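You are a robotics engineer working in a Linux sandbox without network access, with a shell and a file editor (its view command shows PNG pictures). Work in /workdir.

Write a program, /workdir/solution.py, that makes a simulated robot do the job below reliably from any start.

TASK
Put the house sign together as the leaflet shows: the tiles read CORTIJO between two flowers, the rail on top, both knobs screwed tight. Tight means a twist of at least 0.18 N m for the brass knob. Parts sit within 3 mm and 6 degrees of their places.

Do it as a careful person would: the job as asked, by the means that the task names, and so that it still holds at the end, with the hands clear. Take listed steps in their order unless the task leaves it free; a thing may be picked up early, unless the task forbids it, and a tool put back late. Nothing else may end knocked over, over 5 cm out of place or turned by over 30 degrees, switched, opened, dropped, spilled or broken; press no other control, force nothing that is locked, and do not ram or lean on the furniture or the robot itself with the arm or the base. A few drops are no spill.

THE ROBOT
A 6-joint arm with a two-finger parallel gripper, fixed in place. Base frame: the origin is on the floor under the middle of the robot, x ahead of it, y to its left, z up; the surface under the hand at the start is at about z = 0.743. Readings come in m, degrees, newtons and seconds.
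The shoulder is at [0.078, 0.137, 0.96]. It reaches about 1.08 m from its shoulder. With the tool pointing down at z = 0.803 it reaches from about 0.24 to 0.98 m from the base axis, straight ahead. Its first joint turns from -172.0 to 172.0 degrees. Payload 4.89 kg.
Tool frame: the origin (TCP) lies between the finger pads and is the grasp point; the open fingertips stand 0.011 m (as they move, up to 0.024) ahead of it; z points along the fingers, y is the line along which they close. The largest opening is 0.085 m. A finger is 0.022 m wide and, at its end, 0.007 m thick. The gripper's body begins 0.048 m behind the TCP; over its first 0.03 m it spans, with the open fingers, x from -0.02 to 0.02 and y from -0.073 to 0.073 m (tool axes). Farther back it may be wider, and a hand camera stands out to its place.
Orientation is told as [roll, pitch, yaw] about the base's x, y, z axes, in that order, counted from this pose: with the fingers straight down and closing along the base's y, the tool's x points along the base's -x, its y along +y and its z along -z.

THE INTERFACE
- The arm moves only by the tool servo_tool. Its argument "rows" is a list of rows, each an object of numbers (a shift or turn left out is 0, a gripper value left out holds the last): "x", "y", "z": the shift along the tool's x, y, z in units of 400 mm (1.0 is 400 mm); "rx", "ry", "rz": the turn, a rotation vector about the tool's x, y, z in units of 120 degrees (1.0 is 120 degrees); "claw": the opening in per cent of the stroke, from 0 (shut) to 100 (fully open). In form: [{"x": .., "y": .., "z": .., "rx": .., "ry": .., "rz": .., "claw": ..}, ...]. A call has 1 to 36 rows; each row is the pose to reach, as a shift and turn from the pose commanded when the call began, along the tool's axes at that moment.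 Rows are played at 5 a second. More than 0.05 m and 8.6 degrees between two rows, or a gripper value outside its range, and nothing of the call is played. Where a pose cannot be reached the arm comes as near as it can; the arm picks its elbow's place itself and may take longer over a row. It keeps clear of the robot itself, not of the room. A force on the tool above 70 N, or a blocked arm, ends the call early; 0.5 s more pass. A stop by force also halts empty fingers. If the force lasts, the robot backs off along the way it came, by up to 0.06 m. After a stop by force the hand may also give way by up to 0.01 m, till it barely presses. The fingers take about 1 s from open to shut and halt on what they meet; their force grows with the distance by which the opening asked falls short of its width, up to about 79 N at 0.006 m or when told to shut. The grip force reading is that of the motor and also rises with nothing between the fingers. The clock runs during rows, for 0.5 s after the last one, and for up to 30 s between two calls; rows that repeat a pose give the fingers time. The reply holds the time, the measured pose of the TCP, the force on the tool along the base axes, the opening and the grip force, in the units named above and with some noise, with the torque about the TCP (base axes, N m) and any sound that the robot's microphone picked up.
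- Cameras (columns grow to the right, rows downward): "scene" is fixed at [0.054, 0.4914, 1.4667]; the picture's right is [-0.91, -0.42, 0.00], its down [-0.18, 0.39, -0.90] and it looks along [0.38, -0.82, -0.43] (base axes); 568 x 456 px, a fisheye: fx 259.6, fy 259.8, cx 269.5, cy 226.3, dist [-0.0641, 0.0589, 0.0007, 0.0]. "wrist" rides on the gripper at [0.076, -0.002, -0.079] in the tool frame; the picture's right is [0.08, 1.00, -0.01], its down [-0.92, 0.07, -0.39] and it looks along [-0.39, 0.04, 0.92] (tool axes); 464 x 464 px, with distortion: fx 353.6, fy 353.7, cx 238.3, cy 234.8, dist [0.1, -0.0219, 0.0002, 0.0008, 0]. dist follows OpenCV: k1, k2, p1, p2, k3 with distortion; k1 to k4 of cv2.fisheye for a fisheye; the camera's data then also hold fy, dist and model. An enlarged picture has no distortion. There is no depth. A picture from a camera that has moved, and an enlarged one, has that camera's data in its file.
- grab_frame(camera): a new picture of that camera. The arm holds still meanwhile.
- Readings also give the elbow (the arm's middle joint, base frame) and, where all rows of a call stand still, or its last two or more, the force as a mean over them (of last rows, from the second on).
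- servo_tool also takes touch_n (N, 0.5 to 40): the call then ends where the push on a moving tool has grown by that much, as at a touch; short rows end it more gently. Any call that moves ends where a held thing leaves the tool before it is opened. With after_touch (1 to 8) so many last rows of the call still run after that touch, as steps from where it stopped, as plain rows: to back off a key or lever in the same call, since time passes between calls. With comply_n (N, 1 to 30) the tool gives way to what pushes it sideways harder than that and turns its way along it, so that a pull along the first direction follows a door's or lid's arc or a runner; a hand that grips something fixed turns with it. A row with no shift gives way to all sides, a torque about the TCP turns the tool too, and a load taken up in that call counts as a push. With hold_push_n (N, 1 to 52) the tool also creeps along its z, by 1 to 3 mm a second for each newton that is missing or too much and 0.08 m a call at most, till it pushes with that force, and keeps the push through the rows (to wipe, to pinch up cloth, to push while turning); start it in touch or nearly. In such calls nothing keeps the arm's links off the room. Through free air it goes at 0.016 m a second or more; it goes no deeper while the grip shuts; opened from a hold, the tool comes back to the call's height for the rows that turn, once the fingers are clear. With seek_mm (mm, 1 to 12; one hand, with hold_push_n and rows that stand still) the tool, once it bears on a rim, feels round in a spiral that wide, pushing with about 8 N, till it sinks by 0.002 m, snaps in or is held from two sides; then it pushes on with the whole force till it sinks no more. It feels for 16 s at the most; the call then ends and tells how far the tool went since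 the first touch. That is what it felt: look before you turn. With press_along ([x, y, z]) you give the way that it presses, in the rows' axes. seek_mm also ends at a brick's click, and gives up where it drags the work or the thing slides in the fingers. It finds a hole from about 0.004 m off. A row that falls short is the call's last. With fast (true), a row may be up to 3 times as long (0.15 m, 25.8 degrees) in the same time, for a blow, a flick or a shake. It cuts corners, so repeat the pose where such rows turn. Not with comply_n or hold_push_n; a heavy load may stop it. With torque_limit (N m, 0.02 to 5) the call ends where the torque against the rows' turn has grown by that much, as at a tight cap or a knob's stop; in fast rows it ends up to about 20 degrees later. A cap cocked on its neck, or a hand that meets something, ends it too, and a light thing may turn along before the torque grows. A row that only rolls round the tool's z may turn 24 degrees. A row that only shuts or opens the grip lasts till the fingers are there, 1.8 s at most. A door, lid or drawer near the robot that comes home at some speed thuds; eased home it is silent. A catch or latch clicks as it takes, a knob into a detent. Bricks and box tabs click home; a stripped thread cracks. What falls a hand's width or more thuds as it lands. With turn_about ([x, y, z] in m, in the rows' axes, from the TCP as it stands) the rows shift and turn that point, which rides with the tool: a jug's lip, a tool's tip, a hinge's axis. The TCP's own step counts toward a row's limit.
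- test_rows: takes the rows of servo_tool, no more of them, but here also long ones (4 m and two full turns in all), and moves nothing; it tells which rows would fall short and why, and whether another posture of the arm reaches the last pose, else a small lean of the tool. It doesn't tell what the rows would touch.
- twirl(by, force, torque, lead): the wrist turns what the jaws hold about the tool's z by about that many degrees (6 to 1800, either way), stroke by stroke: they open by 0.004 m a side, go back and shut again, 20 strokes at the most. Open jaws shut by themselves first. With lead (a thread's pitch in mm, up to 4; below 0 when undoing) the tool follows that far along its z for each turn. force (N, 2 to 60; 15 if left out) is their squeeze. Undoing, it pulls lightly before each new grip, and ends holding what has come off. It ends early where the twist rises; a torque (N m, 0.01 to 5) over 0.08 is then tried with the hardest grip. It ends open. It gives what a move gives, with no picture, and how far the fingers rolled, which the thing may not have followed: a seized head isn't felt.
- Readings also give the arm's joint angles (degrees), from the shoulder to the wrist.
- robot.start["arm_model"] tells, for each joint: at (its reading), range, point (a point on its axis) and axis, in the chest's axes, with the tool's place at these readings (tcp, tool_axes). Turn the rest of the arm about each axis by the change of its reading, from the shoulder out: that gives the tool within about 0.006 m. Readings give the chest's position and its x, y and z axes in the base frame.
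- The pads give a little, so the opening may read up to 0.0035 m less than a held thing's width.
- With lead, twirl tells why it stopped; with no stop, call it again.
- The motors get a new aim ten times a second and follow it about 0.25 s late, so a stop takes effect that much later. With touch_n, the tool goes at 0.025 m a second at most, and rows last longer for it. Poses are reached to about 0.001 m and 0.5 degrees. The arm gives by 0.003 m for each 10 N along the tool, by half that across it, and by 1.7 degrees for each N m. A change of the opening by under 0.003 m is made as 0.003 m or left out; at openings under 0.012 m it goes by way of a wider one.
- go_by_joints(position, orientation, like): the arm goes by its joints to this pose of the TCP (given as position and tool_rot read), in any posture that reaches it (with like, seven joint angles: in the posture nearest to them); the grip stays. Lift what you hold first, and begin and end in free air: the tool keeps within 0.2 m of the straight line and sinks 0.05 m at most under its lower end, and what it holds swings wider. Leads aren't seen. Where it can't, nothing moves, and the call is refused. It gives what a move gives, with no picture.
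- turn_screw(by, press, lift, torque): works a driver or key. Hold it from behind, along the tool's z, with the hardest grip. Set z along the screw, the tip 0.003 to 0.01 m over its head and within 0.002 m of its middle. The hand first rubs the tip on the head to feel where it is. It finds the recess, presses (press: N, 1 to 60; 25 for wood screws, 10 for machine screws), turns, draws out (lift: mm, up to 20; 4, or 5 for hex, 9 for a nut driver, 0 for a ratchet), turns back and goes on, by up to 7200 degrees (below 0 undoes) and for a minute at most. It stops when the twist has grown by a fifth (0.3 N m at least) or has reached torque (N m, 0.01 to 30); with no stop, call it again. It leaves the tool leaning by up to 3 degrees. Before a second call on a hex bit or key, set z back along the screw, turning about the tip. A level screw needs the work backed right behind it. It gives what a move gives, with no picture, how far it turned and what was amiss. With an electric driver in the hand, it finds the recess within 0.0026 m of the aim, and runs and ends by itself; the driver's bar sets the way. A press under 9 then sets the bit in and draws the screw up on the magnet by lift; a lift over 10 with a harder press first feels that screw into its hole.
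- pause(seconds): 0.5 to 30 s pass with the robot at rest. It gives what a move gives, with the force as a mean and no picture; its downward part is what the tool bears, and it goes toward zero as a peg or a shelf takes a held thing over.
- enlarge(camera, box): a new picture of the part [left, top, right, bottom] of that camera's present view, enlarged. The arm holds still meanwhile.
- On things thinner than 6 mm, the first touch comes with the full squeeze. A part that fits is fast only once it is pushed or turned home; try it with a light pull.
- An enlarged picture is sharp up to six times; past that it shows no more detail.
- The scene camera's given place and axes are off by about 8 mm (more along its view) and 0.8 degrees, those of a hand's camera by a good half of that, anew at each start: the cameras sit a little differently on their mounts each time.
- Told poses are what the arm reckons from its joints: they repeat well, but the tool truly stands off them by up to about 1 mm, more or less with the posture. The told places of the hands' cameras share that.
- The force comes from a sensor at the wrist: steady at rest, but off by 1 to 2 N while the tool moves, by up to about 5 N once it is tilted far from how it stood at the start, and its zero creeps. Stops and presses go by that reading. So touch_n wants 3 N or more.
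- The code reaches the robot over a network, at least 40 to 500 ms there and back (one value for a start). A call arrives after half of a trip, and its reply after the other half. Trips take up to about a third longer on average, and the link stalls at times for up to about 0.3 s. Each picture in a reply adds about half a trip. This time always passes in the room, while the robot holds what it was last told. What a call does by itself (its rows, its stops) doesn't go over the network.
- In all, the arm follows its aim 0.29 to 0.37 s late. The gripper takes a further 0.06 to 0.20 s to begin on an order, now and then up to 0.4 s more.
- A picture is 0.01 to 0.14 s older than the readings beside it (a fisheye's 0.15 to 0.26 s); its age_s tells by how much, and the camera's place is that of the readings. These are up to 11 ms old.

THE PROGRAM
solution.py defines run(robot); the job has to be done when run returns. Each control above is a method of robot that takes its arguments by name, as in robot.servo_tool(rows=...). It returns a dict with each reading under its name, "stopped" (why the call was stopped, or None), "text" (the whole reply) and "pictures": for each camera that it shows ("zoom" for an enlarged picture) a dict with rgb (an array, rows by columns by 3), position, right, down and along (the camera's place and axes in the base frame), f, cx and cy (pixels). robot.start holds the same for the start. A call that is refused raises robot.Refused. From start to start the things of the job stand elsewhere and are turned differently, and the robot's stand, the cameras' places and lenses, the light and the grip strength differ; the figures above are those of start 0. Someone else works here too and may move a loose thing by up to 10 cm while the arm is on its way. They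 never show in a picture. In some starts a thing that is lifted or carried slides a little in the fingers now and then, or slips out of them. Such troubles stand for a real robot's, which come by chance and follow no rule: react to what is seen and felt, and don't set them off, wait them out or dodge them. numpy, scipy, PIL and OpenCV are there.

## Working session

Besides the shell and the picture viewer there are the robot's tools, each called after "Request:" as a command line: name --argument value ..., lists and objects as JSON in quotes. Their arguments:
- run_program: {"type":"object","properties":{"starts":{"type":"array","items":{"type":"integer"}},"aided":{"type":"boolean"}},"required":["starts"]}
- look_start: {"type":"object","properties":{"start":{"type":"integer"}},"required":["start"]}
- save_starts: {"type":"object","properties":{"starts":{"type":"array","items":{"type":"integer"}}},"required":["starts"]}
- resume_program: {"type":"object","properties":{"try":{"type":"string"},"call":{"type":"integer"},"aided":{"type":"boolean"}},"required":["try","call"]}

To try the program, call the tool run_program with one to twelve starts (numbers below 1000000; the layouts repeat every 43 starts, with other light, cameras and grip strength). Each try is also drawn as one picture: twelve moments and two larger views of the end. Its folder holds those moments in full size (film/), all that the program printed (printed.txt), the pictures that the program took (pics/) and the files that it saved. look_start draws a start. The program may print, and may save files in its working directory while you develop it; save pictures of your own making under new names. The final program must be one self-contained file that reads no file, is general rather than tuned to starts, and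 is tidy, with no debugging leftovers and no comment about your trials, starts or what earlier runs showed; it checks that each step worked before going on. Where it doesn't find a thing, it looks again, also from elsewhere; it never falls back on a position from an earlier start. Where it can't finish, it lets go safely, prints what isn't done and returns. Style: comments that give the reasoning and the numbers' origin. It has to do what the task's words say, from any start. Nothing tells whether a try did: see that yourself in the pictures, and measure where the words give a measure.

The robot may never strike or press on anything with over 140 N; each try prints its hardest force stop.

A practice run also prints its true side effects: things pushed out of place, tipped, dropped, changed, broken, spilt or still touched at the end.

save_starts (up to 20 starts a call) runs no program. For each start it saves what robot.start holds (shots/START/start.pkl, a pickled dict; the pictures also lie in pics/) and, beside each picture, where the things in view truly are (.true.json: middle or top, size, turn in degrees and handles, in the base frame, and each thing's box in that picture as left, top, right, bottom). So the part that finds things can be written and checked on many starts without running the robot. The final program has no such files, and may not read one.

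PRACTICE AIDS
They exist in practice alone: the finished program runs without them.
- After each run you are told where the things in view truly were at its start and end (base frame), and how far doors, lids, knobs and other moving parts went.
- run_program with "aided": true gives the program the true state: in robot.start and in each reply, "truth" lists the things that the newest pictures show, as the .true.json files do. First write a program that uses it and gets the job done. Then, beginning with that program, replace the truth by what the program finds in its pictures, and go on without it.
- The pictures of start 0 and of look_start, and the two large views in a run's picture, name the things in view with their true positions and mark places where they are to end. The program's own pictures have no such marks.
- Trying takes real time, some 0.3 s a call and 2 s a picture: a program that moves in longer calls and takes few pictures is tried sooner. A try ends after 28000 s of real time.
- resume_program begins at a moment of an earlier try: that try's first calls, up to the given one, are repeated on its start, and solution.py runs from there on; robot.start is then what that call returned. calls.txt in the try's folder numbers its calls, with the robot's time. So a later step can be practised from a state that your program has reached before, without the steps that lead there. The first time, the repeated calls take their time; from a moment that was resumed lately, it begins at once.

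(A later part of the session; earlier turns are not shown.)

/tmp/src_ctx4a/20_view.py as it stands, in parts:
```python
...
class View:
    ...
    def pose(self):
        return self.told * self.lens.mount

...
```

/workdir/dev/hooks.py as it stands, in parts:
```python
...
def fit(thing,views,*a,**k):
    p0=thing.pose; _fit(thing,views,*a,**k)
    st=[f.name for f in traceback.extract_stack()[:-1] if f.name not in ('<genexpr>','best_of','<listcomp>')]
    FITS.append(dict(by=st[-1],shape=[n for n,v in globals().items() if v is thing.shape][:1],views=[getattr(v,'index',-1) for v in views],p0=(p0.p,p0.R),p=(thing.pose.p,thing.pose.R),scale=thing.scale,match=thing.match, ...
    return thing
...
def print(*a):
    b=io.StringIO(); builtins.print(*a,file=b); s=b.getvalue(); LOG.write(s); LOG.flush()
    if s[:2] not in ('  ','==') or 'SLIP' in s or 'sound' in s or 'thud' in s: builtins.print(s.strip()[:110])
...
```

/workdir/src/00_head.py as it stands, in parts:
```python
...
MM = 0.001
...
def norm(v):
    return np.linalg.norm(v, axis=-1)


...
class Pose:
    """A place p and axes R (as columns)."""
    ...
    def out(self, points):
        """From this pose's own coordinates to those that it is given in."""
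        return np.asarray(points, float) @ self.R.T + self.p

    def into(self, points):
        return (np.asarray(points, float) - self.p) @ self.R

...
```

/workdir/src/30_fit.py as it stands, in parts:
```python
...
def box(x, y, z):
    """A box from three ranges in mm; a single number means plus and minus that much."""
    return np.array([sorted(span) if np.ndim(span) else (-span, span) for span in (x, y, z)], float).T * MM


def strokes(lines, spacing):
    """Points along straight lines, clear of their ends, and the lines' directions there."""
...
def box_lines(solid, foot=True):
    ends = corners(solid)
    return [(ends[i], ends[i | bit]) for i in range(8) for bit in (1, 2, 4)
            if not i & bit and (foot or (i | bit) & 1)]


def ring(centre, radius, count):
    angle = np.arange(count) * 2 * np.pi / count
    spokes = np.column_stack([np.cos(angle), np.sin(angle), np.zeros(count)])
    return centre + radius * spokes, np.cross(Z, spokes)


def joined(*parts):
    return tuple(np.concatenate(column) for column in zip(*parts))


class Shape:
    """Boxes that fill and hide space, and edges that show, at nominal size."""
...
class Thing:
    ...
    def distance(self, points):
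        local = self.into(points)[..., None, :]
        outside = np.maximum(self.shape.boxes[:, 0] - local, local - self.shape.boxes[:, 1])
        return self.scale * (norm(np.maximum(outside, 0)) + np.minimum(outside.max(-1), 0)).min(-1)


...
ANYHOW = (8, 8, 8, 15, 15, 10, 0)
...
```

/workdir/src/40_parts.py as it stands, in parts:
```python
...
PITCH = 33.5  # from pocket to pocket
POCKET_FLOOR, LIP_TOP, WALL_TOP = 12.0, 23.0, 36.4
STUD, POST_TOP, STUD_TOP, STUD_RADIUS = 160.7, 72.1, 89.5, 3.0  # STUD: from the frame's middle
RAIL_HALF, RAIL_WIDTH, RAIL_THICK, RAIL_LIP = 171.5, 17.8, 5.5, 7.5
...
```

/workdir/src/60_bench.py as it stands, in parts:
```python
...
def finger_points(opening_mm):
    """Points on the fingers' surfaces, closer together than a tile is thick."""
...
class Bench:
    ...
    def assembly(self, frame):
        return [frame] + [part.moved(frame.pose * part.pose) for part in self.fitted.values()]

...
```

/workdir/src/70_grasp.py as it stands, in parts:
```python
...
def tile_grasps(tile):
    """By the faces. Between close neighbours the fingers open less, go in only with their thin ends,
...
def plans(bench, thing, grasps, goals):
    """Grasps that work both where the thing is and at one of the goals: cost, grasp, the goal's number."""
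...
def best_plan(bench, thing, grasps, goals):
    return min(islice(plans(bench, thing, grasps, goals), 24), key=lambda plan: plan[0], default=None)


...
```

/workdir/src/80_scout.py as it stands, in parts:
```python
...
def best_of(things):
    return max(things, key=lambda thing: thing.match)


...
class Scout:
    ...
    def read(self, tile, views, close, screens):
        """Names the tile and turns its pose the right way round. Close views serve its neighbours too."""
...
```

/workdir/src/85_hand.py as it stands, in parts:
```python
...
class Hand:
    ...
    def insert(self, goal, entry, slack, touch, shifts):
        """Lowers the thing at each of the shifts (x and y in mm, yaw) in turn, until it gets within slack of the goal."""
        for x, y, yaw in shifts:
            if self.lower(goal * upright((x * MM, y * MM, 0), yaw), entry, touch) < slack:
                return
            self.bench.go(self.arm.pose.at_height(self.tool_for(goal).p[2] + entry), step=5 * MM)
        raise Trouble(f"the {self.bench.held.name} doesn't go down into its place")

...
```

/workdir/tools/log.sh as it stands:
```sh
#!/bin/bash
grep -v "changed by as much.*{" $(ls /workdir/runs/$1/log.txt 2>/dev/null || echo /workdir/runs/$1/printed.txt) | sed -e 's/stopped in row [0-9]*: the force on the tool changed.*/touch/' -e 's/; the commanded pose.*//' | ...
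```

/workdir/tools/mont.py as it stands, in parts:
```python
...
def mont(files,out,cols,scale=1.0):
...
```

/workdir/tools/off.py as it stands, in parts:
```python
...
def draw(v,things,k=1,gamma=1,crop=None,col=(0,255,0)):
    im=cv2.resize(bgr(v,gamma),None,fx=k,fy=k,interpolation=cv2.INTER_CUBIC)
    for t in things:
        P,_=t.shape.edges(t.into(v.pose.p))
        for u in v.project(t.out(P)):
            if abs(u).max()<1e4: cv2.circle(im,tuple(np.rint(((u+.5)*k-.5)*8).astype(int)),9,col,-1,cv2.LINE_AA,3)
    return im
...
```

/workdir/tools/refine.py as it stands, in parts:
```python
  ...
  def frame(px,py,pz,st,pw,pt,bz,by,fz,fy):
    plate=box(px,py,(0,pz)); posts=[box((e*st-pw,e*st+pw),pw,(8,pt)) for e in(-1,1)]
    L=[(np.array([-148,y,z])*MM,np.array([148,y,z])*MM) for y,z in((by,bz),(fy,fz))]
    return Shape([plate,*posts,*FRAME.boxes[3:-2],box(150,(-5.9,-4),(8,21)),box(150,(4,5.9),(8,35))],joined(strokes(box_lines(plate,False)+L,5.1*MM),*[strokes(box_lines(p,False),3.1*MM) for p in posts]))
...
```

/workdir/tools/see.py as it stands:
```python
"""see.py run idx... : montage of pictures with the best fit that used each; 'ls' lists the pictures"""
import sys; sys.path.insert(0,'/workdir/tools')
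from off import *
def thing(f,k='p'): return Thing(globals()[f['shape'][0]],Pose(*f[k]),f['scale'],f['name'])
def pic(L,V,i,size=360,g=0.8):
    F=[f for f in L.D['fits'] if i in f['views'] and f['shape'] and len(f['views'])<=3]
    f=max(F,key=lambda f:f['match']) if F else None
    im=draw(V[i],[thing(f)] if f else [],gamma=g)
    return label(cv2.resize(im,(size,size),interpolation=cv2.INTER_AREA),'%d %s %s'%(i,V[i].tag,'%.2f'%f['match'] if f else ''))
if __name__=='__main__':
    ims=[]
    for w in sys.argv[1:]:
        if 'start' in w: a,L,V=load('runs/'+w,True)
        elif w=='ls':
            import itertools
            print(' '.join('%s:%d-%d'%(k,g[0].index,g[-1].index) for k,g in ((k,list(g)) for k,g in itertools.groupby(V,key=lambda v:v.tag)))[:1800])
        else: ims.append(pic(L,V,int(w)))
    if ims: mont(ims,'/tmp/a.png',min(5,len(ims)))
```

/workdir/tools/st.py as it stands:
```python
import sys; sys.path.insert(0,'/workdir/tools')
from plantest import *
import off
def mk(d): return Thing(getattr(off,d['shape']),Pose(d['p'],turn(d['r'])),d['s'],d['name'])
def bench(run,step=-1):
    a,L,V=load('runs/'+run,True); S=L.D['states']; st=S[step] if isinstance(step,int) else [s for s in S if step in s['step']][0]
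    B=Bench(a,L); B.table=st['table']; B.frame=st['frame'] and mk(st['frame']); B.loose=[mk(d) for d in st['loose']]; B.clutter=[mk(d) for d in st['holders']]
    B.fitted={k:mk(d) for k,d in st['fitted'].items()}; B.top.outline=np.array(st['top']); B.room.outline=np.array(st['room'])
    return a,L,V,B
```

View /tmp/a.png

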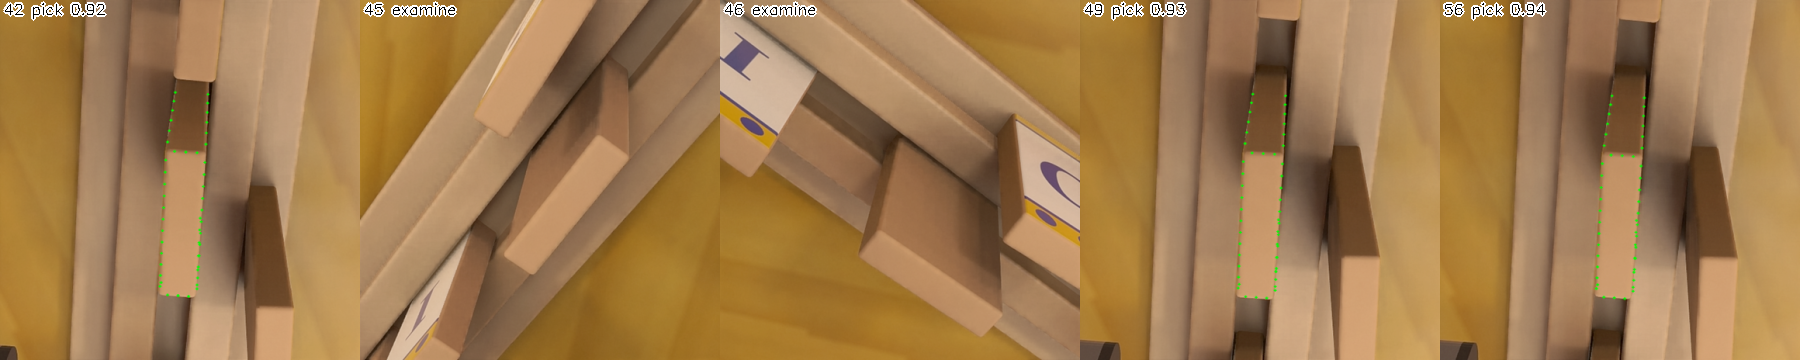

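```bash
cd /workdir && cat > /tmp/t4.py <<'EOF'
import sys; sys.path.insert(0,'/workdir/tools')
from st import *
a,L,V,B=bench('022_start22','tile 1')
t=[t for t in B.loose if t.name=='flower' and t.pose.p[1]>.5][0]; o=[t for t in B.loose if t.name=='O' and t.pose.p[1]>.5][0]
goal=B.frame.pose*Pose(np.array([-4*PITCH,0,POCKET_FLOOR])*MM*t.scale)
print(best_plan(B,t,tile_grasps(t),[goal])[1].d, t.pose.into(o.pose.p)*1000, t.scale)
t.pose.p=np.array([0.5531,0.5611,0.7435]); print(t.pose.into(o.pose.p)*1000)
for c,g,_ in sorted(islice(plans(B,t,tile_grasps(t),[goal]),24),key=lambda p:p[0])[:5]:
    tool=t.pose*g.tool; print('%.1f'%c,g.d,o.distance(tool.out(finger_points(round(g.opening/MM)))).min()*1000)
EOF
python /tmp/t4.py; grep -h "picked.* g4 " runs/*/log.txt runs/01[4-8]*/printed.txt | cut -c1-60| sort | uniq -c; sed -n '106,116p' runs/022_start22/calls.txt | tr '\n' ';'; echo; tools/log.sh 022_start31 170 | grep -A22 "FORCED DROP C" ; tools/log.sh 022_start31 130 | grep -A400 "FORCED DROP rail" | grep -v "lower.* 1[0-9]\.[0-9]\]\|measure frame" | head -40
```

```text
x0 g7 z36 t0 l0 [33.91 21.68 -0.15] 1.07402
[21.65 21.73 -0.13]
8.3 x0 g4 z50 t0 l0 1.443662073429911
8.5 x0 g4 z50 t0 l0 1.443662073429911
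8.8 x4 g4 z50 t0 l0 1.554553655792402
9.1 x4 g4 z50 t0 l0 1.554553655792402
9.9 x9 g4 z50 t0 l0 1.554553655792402
      1   picked C x0 g4 d5 t0 l0 look [-0.   0.2  0. ] [ 0.    0.  
      1   picked I x0 g4 d5 t0 l0 look [-0.2 -0.1  0. ] [0.   0.   0
      1   picked O x0 g4 d5 t0 l0 look [-0.7 -0.6  0. ] [ 0.    0.  
106 235.9 s enlarge;107 244.2 s servo_tool;108 244.3 s enlarge;109 245.9 s servo_tool;110 250.0 s servo_tool;111 250.9 s servo_tool;112 253.4 s servo_tool;113 258.0 s servo_tool;114 258.1 s enlarge;115 261.1 s servo_tool;116 261.2 s enlarge;
FORCED DROP C [0.8043 0.3514 0.9298]
Trouble with tile 2 (C): forced.
  measure frame [ 0.6 -0.5  0. ] [0.   0.   0.03] m 0.94
  enter 49 C [0.8046 0.3513 0.744 ] yaw 141.7 up 1.00 m 0.80 | true letter c tile [0.6 0.3] yaw 142.0 tilt 0 z 0.744
  picked C x0 g7 z36 w7 t0 l0 look [-0.5 -0.   0. ] [ 0.    0.   -0.16] m 0.90 w 0.4
  hold [ 0.4  0.  -0.3] [0. 0. 0.] 0.75 0.91 TRUE [1.4 0.3 0.1] tilt 0
  over [0. 0. 0.] 0.86
  lower [-0.9 -0.4  0.1] touch
  accept C [0.1 0.  0.5] [ 0.  -0.1 -0. ] 0.97
== tile 3 (O) call 141 pic 53 t 334.6 real 195
  picked O x0 g7 z36 w7 t0 l0 look [0.7 0.2 0. ] [0.   0.   0.06] m 0.90 w 0.4
  hold [ 0.3 -0.  -0.1] [0. 0. 0.] 0.85 0.91 TRUE [-0.5  0.6 -0.1] tilt 0
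  over [-0.   0.2  0. ] 0.93
  lower [0.1 0.1 0.3] touch
  accept O [-0.3  0.2  0.3] [-0.  -0.1  0. ] 0.96
== tile 4 (R) call 159 pic 57 t 380.3 real 220
  picked R x0 g7 z36 w7 t0 l0 look [-1.1 -0.1  0. ] [ 0.    0.   -0.33] m 0.92 w 0.4
  hold [-0.7 -0.  -0.4] [0. 0. 0.] 0.77 0.91 TRUE [ 0.5 -0.   0. ] tilt 0
  over [-0.  0.  0.] 0.96
  lower [-0.4  0.1  0. ] touch
  accept R [-0.2  0.   0.6] [0.  0.2 0. ] 0.95
== tile 5 (T) call 176 pic 61 t 420.1 real 245
  picked T x0 g7 z36 w7 t0 l0 look [-0.7 -0.1  0. ] [ 0.    0.   -0.28] m 0.91 w 0.4
FORCED DROP rail [0.771  0.3893 0.8977]
Trouble with the rail: forced.
  enter 101 rail [0.7781 0.4137 0.7618] yaw 31.1 up 0.99 m 0.74 | true top rail [-0.5 -0.1] yaw -37.0 tilt 177 z 0.744
  measure rail [-0.1 -0.6  0.1] [0.   0.01 0.04] m 0.79
  picked rail x0 g8 z-6 w18 t0 l0 look [ 0.  -0.3  0. ] [0. 0. 0.] m 0.76 w 0.5
  hold [-0.  0. -2.] [ 0.  -0.1 -0. ] 0.91 0.98 TRUE [-0.6  0.5  0.2] tilt 173
  over [-0.   0.3  0. ] 0.95
  lower [-0.2  0.7  9.3] touch
  lower [-0.9  0.6 25.5] touch
  lower [-1.  -0.7 24.8] touch
  lower [-0.8  0.5  8.8] touch
  lower [-1.   0.2 25.5] touch
  lower [-0.7 -0.9 25.5] touch
  lower [ 0.3 -0.9 25.4] touch
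  lower [-0.7  0.2 25.2] touch
  lower [-1.1 -0.3 22. ] touch
  lower [-1.   0.6  8.2] touch
  lower [ 0.8 -0.1 24.9] touch
  lower [-0.6  0.1 20.2] touch
  lower [-0.2 -0.3 10. ] touch
  lower [ 0.5 -1.   7.9] touch
  lower [ 0.  -0.2 24.8] touch
  lower [-0.3 -0.5 24.9] touch
Trouble with the rail: the rail doesn't go down into its place.
  enter 114 rail [0.7783 0.4136 0.7613] yaw 27.4 up 0.99 m 0.76 | true top rail [-0.4 -0.2] yaw -37.0 tilt 177 z 0.744
  measure rail [-0.2 -0.4  0.1] [0. 0. 0.] m 0.84
  picked rail x0 g8 z-6 w18 t0 l0 look [-0.  -0.3  0. ] [0. 0. 0.] m 0.81 w 0.5
  hold [-0.  0. -3.] [ 0.  -0.3 -0. ] 0.72 0.84 TRUE [-0.4 -0.2 -0.1] tilt 175
  over [0.  0.1 0. ] 0.94
  lower [ 0.8 -0.3 17. ] touch
  lower [ 0.2  0.9 25. ] touch
  lower [-0.8 -0.  24.2] touch
  lower [-0.3  0.5  8. ] touch
  lower [ 0.2 -0.  24.8] touch
  lower [ 0.3 -0.4  7.8] touch
  lower [-0.1  0.4 24.5] touch
  lower [-0.1  0.5 24.6] touch
  lower [-0.2 -0.4 24.6] touch
  lower [-0.6 -0.5 24.6] touch
  lower [-1.  -0.   7.7] touch
```

```bash
cd /workdir && cat > /tmp/t3.py <<'EOF'
import sys; sys.path.insert(0,'/workdir/tools')
from st import *
from see import thing
ims=[]
a,L,V,B=bench('022_start31','rail')
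for vs in ([97,98,99,100],):
  F=[f for f in L.D['fits'] if f['views']==vs]
  for f in sorted(F,key=lambda f:-f['match'])[:6]: print(f['by'],(f['p0'][0]*1000).round(1),Rotation.from_matrix(f['p0'][1]).as_euler('xyz',True).round(1),'->',(f['p'][0]*1000).round(1),Rotation.from_matrix(f['p'][1]).as_euler('xyz',True).round(1),'%.2f'%f['match'])
  f=max(F,key=lambda f:f['match'])
  ims+=[cv2.resize(draw(V[i],[thing(f)],gamma=.7),(400,400)) for i in vs]
a,L,V,B=bench('022_start29','rail')
F=[f for f in L.D['fits'] if f['by'] in('fits','settle') and f['name']=='rail']; vs=sorted({tuple(f['views']) for f in F})[1]
F=[f for f in F if tuple(f['views'])==vs]
for f in sorted(F,key=lambda f:-f['match'])[:4]: print(f['by'],(f['p0'][0]*1000).round(1),Rotation.from_matrix(f['p0'][1]).as_euler('xyz',True).round(1),'->',(f['p'][0]*1000).round(1),Rotation.from_matrix(f['p'][1]).as_euler('xyz',True).round(1),'%.2f'%f['match'])
print([t for t in V[vs[0]].truth if 'rail' in t['name']])
f=max(F,key=lambda f:f['match'])
ims+=[cv2.resize(draw(V[i],[thing(f)],gamma=.7),(400,400)) for i in vs]
mont(ims,'/tmp/a.png',4)
EOF
python /tmp/t3.py
```

```text
fits [778.9 413.8 753.8] [  1.2  -3.5 143.2] -> [778.1 413.7 755. ] [  8.4  -3.4 143.2] 0.74
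fits [778.6 413.3 761.6] [-180.    -0.   143.7] -> [778.5 413.6 758.9] [-174.2   -2.9  143.5] 0.70
fits [778.9 413.8 753.8] [ 31.2  -3.5 143.2] -> [777.3 412.6 754.7] [ 32.4  -2.8 143.4] 0.70
fits [778.9 413.8 753.8] [-178.8   -3.5  143.2] -> [778.4 413.4 757.5] [-174.6   -4.3  142.9] 0.68
fits [778.9 413.8 753.8] [-28.8  -3.5 143.2] -> [779.2 415.  753.1] [-23.1  -3.8 143. ] 0.66
fits [778.6 413.3 753.6] [-180.    -0.   143.7] -> [777.3 412.  754.3] [-174.    -2.9  143.6] 0.66
fits [893.1  32.  741.9] [-0.  -0.  89.5] -> [892.1  38.4 745.1] [-0.  -0.  90.6] 0.90
fits [893.1  32.  749.9] [-0.  -0.  89.5] -> [892.1  38.4 745.1] [-0.  -0.  90.6] 0.90
fits [893.1  32.  749.9] [-0.  -0.  89.5] -> [892.3  38.4 745. ] [-1.5 -0.1 90.7] 0.89
fits [893.1  32.  741.9] [-0.  -0.  89.5] -> [892.4  38.4 745.1] [-2.5 -0.1 90.7] 0.89
[{'name': 'top rail', 'centre': [0.892, 0.039, 0.743], 'size': [0.319, 0.017, 0.012], 'yaw': -89.0, 'tilt': 0, 'foot_top_z': [0.737, 0.749]}]
```

View /tmp/a.png

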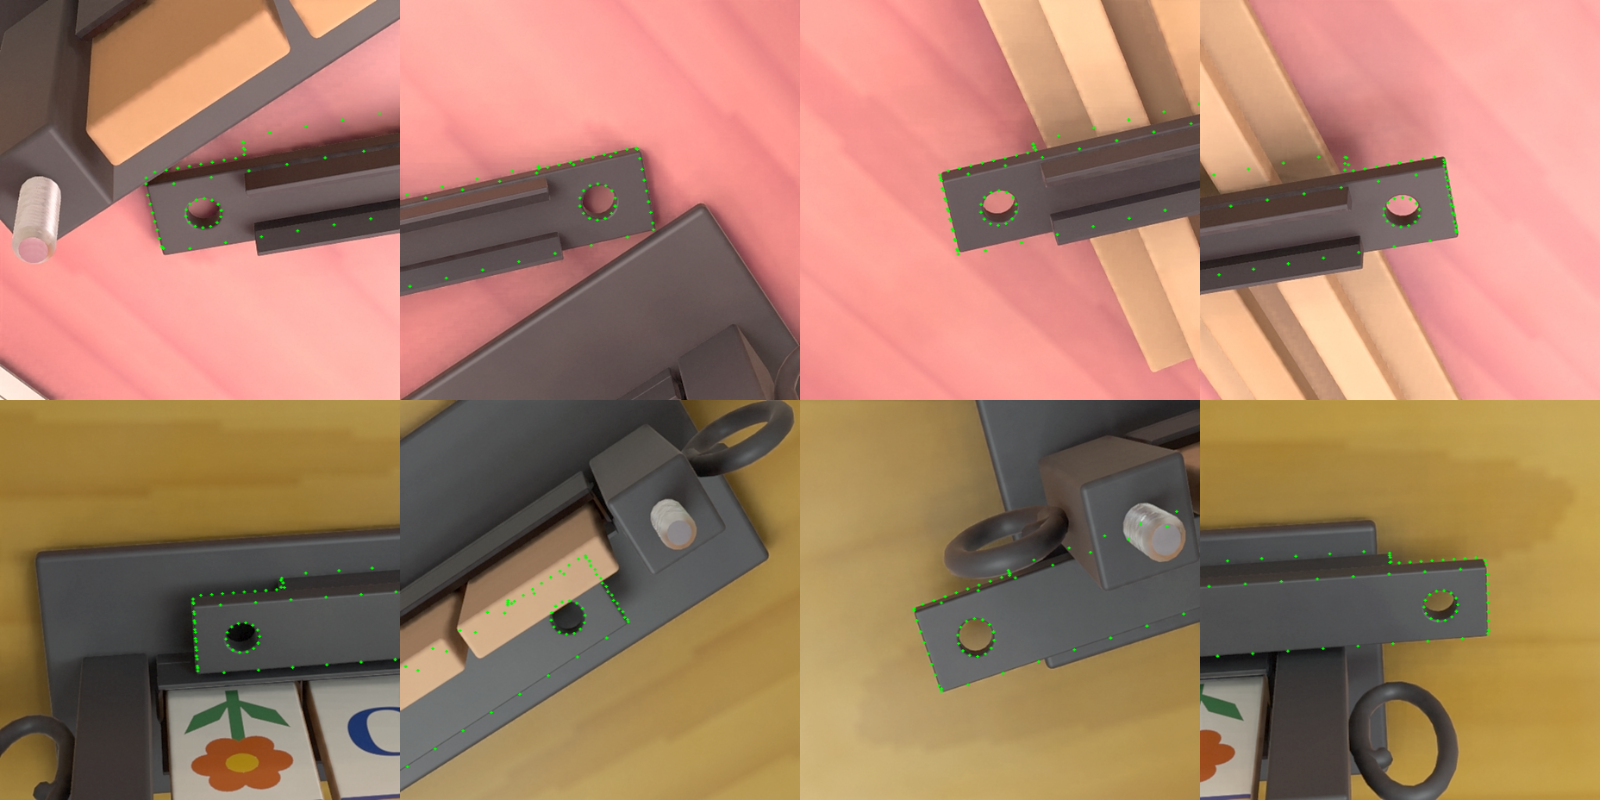

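```bash
cd /workdir && cat > /tmp/t5.py <<'EOF'
import sys; sys.path.insert(0,'/workdir/tools')
from st import *
from see import thing
a,L,V,B=bench('022_start31','rail'); s=B.frame.scale
vs=[V[i] for i in (97,98,99,100)]
def shape(inner=4.2,outer=RAIL_WIDTH/2,length=150,lip=RAIL_LIP,thick=RAIL_THICK):
    bar = box(RAIL_HALF, RAIL_WIDTH / 2, (0, thick))
    lips = [box(length, (side * inner, side * outer), (-lip, 1)) for side in (-1, 1)]
    tabs = [box((end * length, end * RAIL_HALF), RAIL_WIDTH / 2, (0, 1)) for end in (-1, 1)]
    lines = (box_lines(bar, foot=False) + [line for lip in lips for line in box_lines(lip) if line[0][2] < 0]
             + [line for tab in tabs for line in box_lines(tab) if line[1][2] == 0])
    holes = [ring(np.array([end * STUD, 0, z]) * MM, 3.9 * MM, 14) for end in (-1, 1) for z in (0, thick)]
    return Shape([bar, *lips],joined(*[strokes([(a, b)], 8 * MM if norm(b - a) > 0.1 else 2.5 * MM) for a, b in lines], *holes))
E=lambda *e:Rotation.from_euler('xyz',e,True).as_matrix()
best=None
for kw in [{},dict(inner=4.8),dict(inner=5.4),dict(inner=4.8,length=151),dict(inner=4.8,lip=6.5),dict(inner=4.8,lip=8.5)]:
    t=best_of(fit(Thing(shape(**kw),Pose([.7785,.4136,z],E(180,p,143.3)),s),vs,(3,2,1.2),ANYHOW,B.assembly(B.frame)) for z in (.757,.759,.761) for p in (-3,-3.6))
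    print(kw,(t.pose.p*1000).round(1),Rotation.from_matrix(t.pose.R).as_euler('xyz',True).round(1),'%.2f'%t.match)
    if not best or t.match>best.match: best=t
mont([cv2.resize(draw(v,[best],gamma=.7),(450,450)) for v in vs],'/tmp/a.png',4)
EOF
python /tmp/t5.py
```

```text
{} [779.  414.2 760.1] [-174.8   -3.3  143.2] 0.71
{'inner': 4.8} [779.  414.1 760.2] [-175.2   -3.3  143.2] 0.71
{'inner': 5.4} [778.9 414.  760.4] [-178.8   -3.3  143.2] 0.72
{'inner': 4.8, 'length': 151} [778.9 414.1 760.4] [-175.3   -3.3  143.2] 0.72
{'inner': 4.8, 'lip': 6.5} [778.9 414.  760.4] [-177.9   -3.3  143.2] 0.75
{'inner': 4.8, 'lip': 8.5} [778.9 414.  760.4] [-177.5   -3.3  143.2] 0.72
```

View /tmp/a.png

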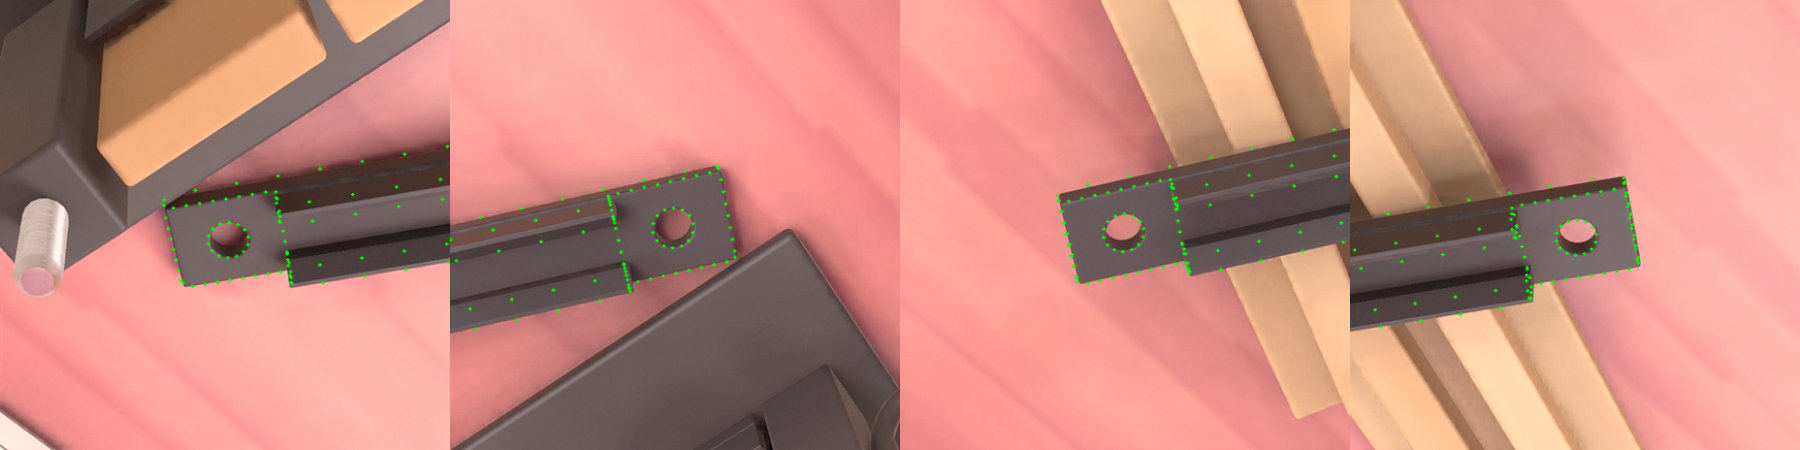

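```bash
cd /workdir && python - <<'EOF'
s=open('/tmp/t5.py').read()
s=s.replace("if line[1][2] == 0])","if line[1][2] == 0 and abs(np.array(line)[:,0]).max()>0.16])")
s=s.replace("[{},dict(inner=4.8),dict(inner=5.4),dict(inner=4.8,length=151),dict(inner=4.8,lip=6.5),dict(inner=4.8,lip=8.5)]","[dict(inner=i,outer=o,lip=l) for i in (4.2,5.2,6.2) for o in (8,8.9) for l in (6.5,7.5)]").replace("8 * MM if","5 * MM if")
s=s.replace("mont([cv2.resize(draw(v,[best],gamma=.7),(450,450)) for v in vs],'/tmp/a.png',4)","mont([draw(v,[],k=3,gamma=.6)[450:950,450:1150] for v in vs[::2]]+[draw(v,[],k=3,gamma=.6)[450:950,250:950] for v in vs[1::2]],'/tmp/a.png',2)")
open('/tmp/t5.py','w').write(s)
EOF
python /tmp/t5.py
```

```text
{'inner': 4.2, 'outer': 8, 'lip': 6.5} [778.9 414.  760.6] [-176.9   -3.3  143.2] 0.72
{'inner': 4.2, 'outer': 8, 'lip': 7.5} [778.9 414.  760.6] [-178.3   -3.3  143.2] 0.76
{'inner': 4.2, 'outer': 8.9, 'lip': 6.5} [778.9 414.1 760.5] [-173.9   -3.3  143.2] 0.73
{'inner': 4.2, 'outer': 8.9, 'lip': 7.5} [778.9 414.2 760.1] [-174.2   -3.3  143.2] 0.71
{'inner': 5.2, 'outer': 8, 'lip': 6.5} [778.9 413.9 760.7] [-178.8   -3.3  143.2] 0.75
{'inner': 5.2, 'outer': 8, 'lip': 7.5} [778.9 414.  760.6] [-178.5   -3.3  143.2] 0.77
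{'inner': 5.2, 'outer': 8.9, 'lip': 6.5} [778.9 414.  760.4] [-179.8   -3.3  143.2] 0.74
{'inner': 5.2, 'outer': 8.9, 'lip': 7.5} [778.8 413.9 760.2] [179.8  -3.3 143.2] 0.69
{'inner': 6.2, 'outer': 8, 'lip': 6.5} [778.9 414.  760.6] [-177.7   -3.3  143.2] 0.74
{'inner': 6.2, 'outer': 8, 'lip': 7.5} [778.9 414.  760.7] [-178.6   -3.3  143.2] 0.78
{'inner': 6.2, 'outer': 8.9, 'lip': 6.5} [778.9 414.  760.4] [-177.3   -3.3  143.2] 0.75
{'inner': 6.2, 'outer': 8.9, 'lip': 7.5} [778.9 414.1 760.4] [-175.    -3.3  143.2] 0.72
```

View /tmp/a.png

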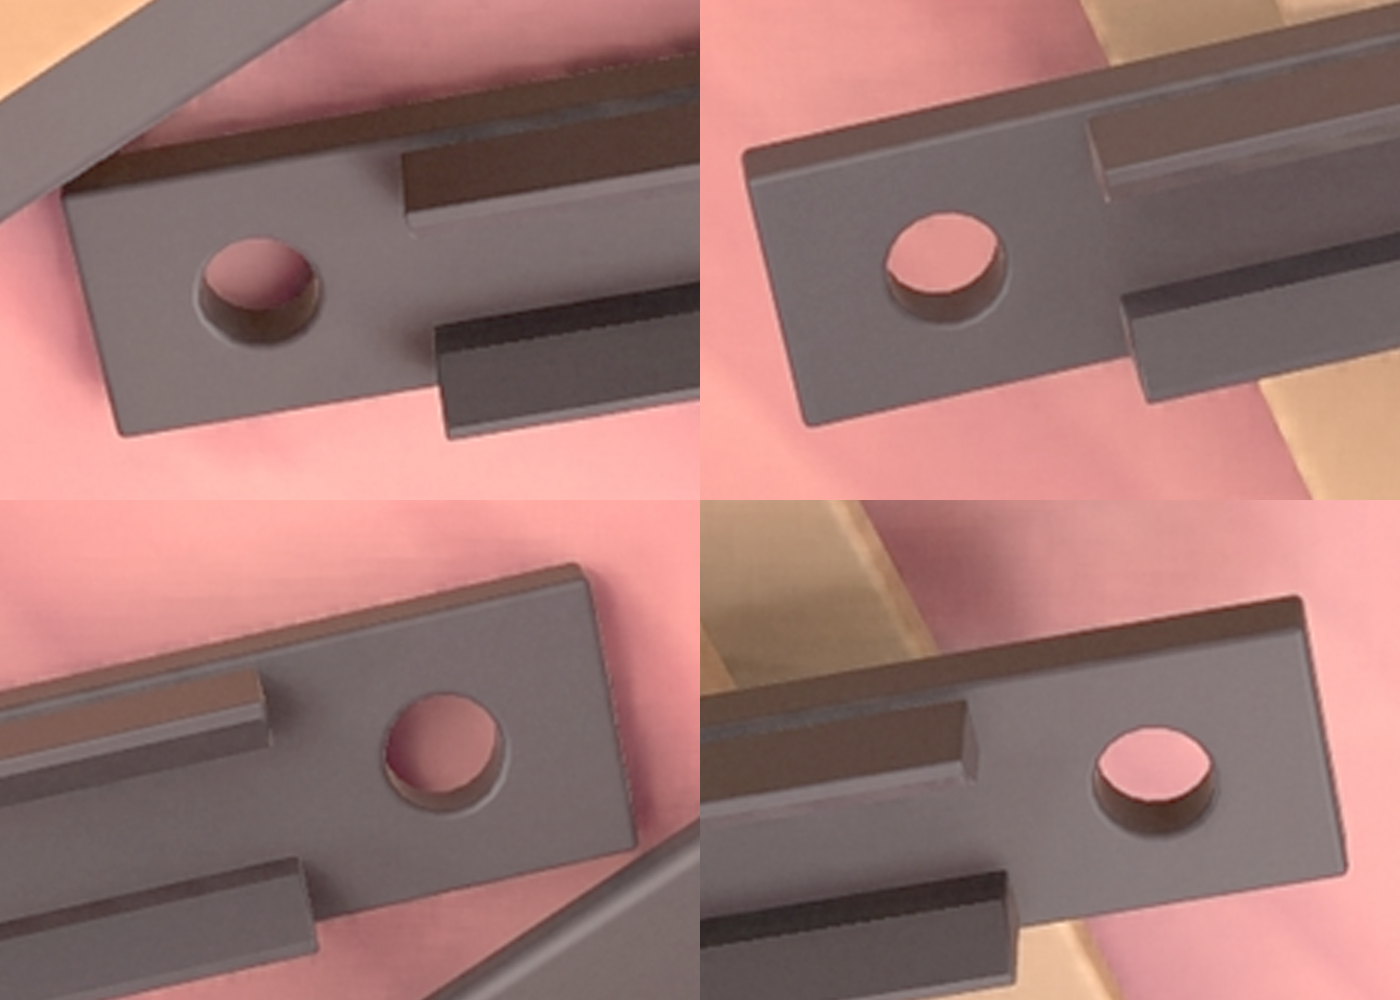

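```bash
cd /workdir && cat > /tmp/t5.py <<'EOF'
import sys; sys.path.insert(0,'/workdir/tools')
from st import *
a,L,V,B=bench('022_start31','rail'); s=B.frame.scale
vs=[V[i] for i in (97,98,99,100)]; vs2=[V[i] for i in (110,111,112,113)]
def shape(root=4.5,tip=7,t=1.6,lip=7.5,length=150,thick=RAIL_THICK):
    bar = box(RAIL_HALF, RAIL_WIDTH / 2, (0, thick))
    lips=[box(length,(side*(root+tip)/2,side*((root+tip)/2+t)),(-lip,1)) for side in (-1,1)]
    lines=box_lines(bar)
    for side in (-1,1):
        sh=np.array([[1,0,0],[0,1,0],[0,-side*(tip-root)/lip,1]])
        lines+=[(a@sh,b@sh) for a,b in box_lines(box(length,(side*root,side*(root+t)),(-lip,0))) if a[1]==b[1]]
    holes = [ring(np.array([end * STUD, 0, z]) * MM, 3.9 * MM, 14) for end in (-1, 1) for z in (0, thick)]
    return Shape([bar, *lips],joined(*[strokes([(a, b)], 5 * MM if norm(b - a) > 0.1 else 2.5 * MM) for a, b in lines], *holes))
E=lambda *e:Rotation.from_euler('xyz',e,True).as_matrix()
res=[]
for kw in [dict(root=r,tip=r+d,t=t,lip=l) for r in (3.8,4.3,4.8,5.3) for d in (1,1.7,2.4,3.1) for t in (1.3,1.8,2.3) for l in (7,7.7)]:
    t=fit(Thing(shape(**kw),Pose([.7789,.414,.7606],E(180,-3.3,143.2)),s),vs,(2,1.2),(3,3,3,0,3,3,0),B.assembly(B.frame))
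    res.append((t.match,kw,t))
res.sort(key=lambda r:-r[0])
for m,kw,t in res[:6]: print('%.3f'%m,kw)
best=res[0][2]
for views in vs,vs2:
  for r in range(0,360,30):
    t=fit(Thing(best.shape,Pose([.7789,.4138,.756],E(r,-3.4,143.2)),s),views,(8,4,2,1.2),ANYHOW,B.assembly(B.frame)); print('%d>%.0f:%.2f'%(r,Rotation.from_matrix(t.pose.R).as_euler('xyz',True)[0],t.match),end=' ')
  print()
mont([draw(v,[best],k=2,gamma=.6)[300:640,300:770] for v in vs[::2]]+[draw(v,[best],k=2,gamma=.6)[300:640,160:630] for v in vs[1::2]],'/tmp/a.png',4)
EOF
python /tmp/t5.py
```

```text
0.820 {'root': 4.3, 'tip': 6.699999999999999, 't': 1.3, 'lip': 7.7}
0.819 {'root': 3.8, 'tip': 6.9, 't': 1.3, 'lip': 7.7}
0.814 {'root': 5.3, 'tip': 7.0, 't': 1.3, 'lip': 7.7}
0.814 {'root': 5.3, 'tip': 7.0, 't': 1.3, 'lip': 7}
0.808 {'root': 3.8, 'tip': 6.9, 't': 1.3, 'lip': 7}
0.801 {'root': 3.8, 'tip': 6.199999999999999, 't': 1.8, 'lip': 7.7}
0>7:0.74 30>32:0.69 60>57:0.60 90>97:0.59 120>124:0.68 150>148:0.64 180>-179:0.73 210>-143:0.69 240>-121:0.60 270>-96:0.60 300>-66:0.67 330>-35:0.67 
0>7:0.76 30>32:0.70 60>57:0.61 90>100:0.58 120>125:0.70 150>145:0.60 180>-179:0.84 210>-145:0.65 240>-119:0.62 270>-86:0.62 300>-66:0.67 330>-35:0.67 
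```

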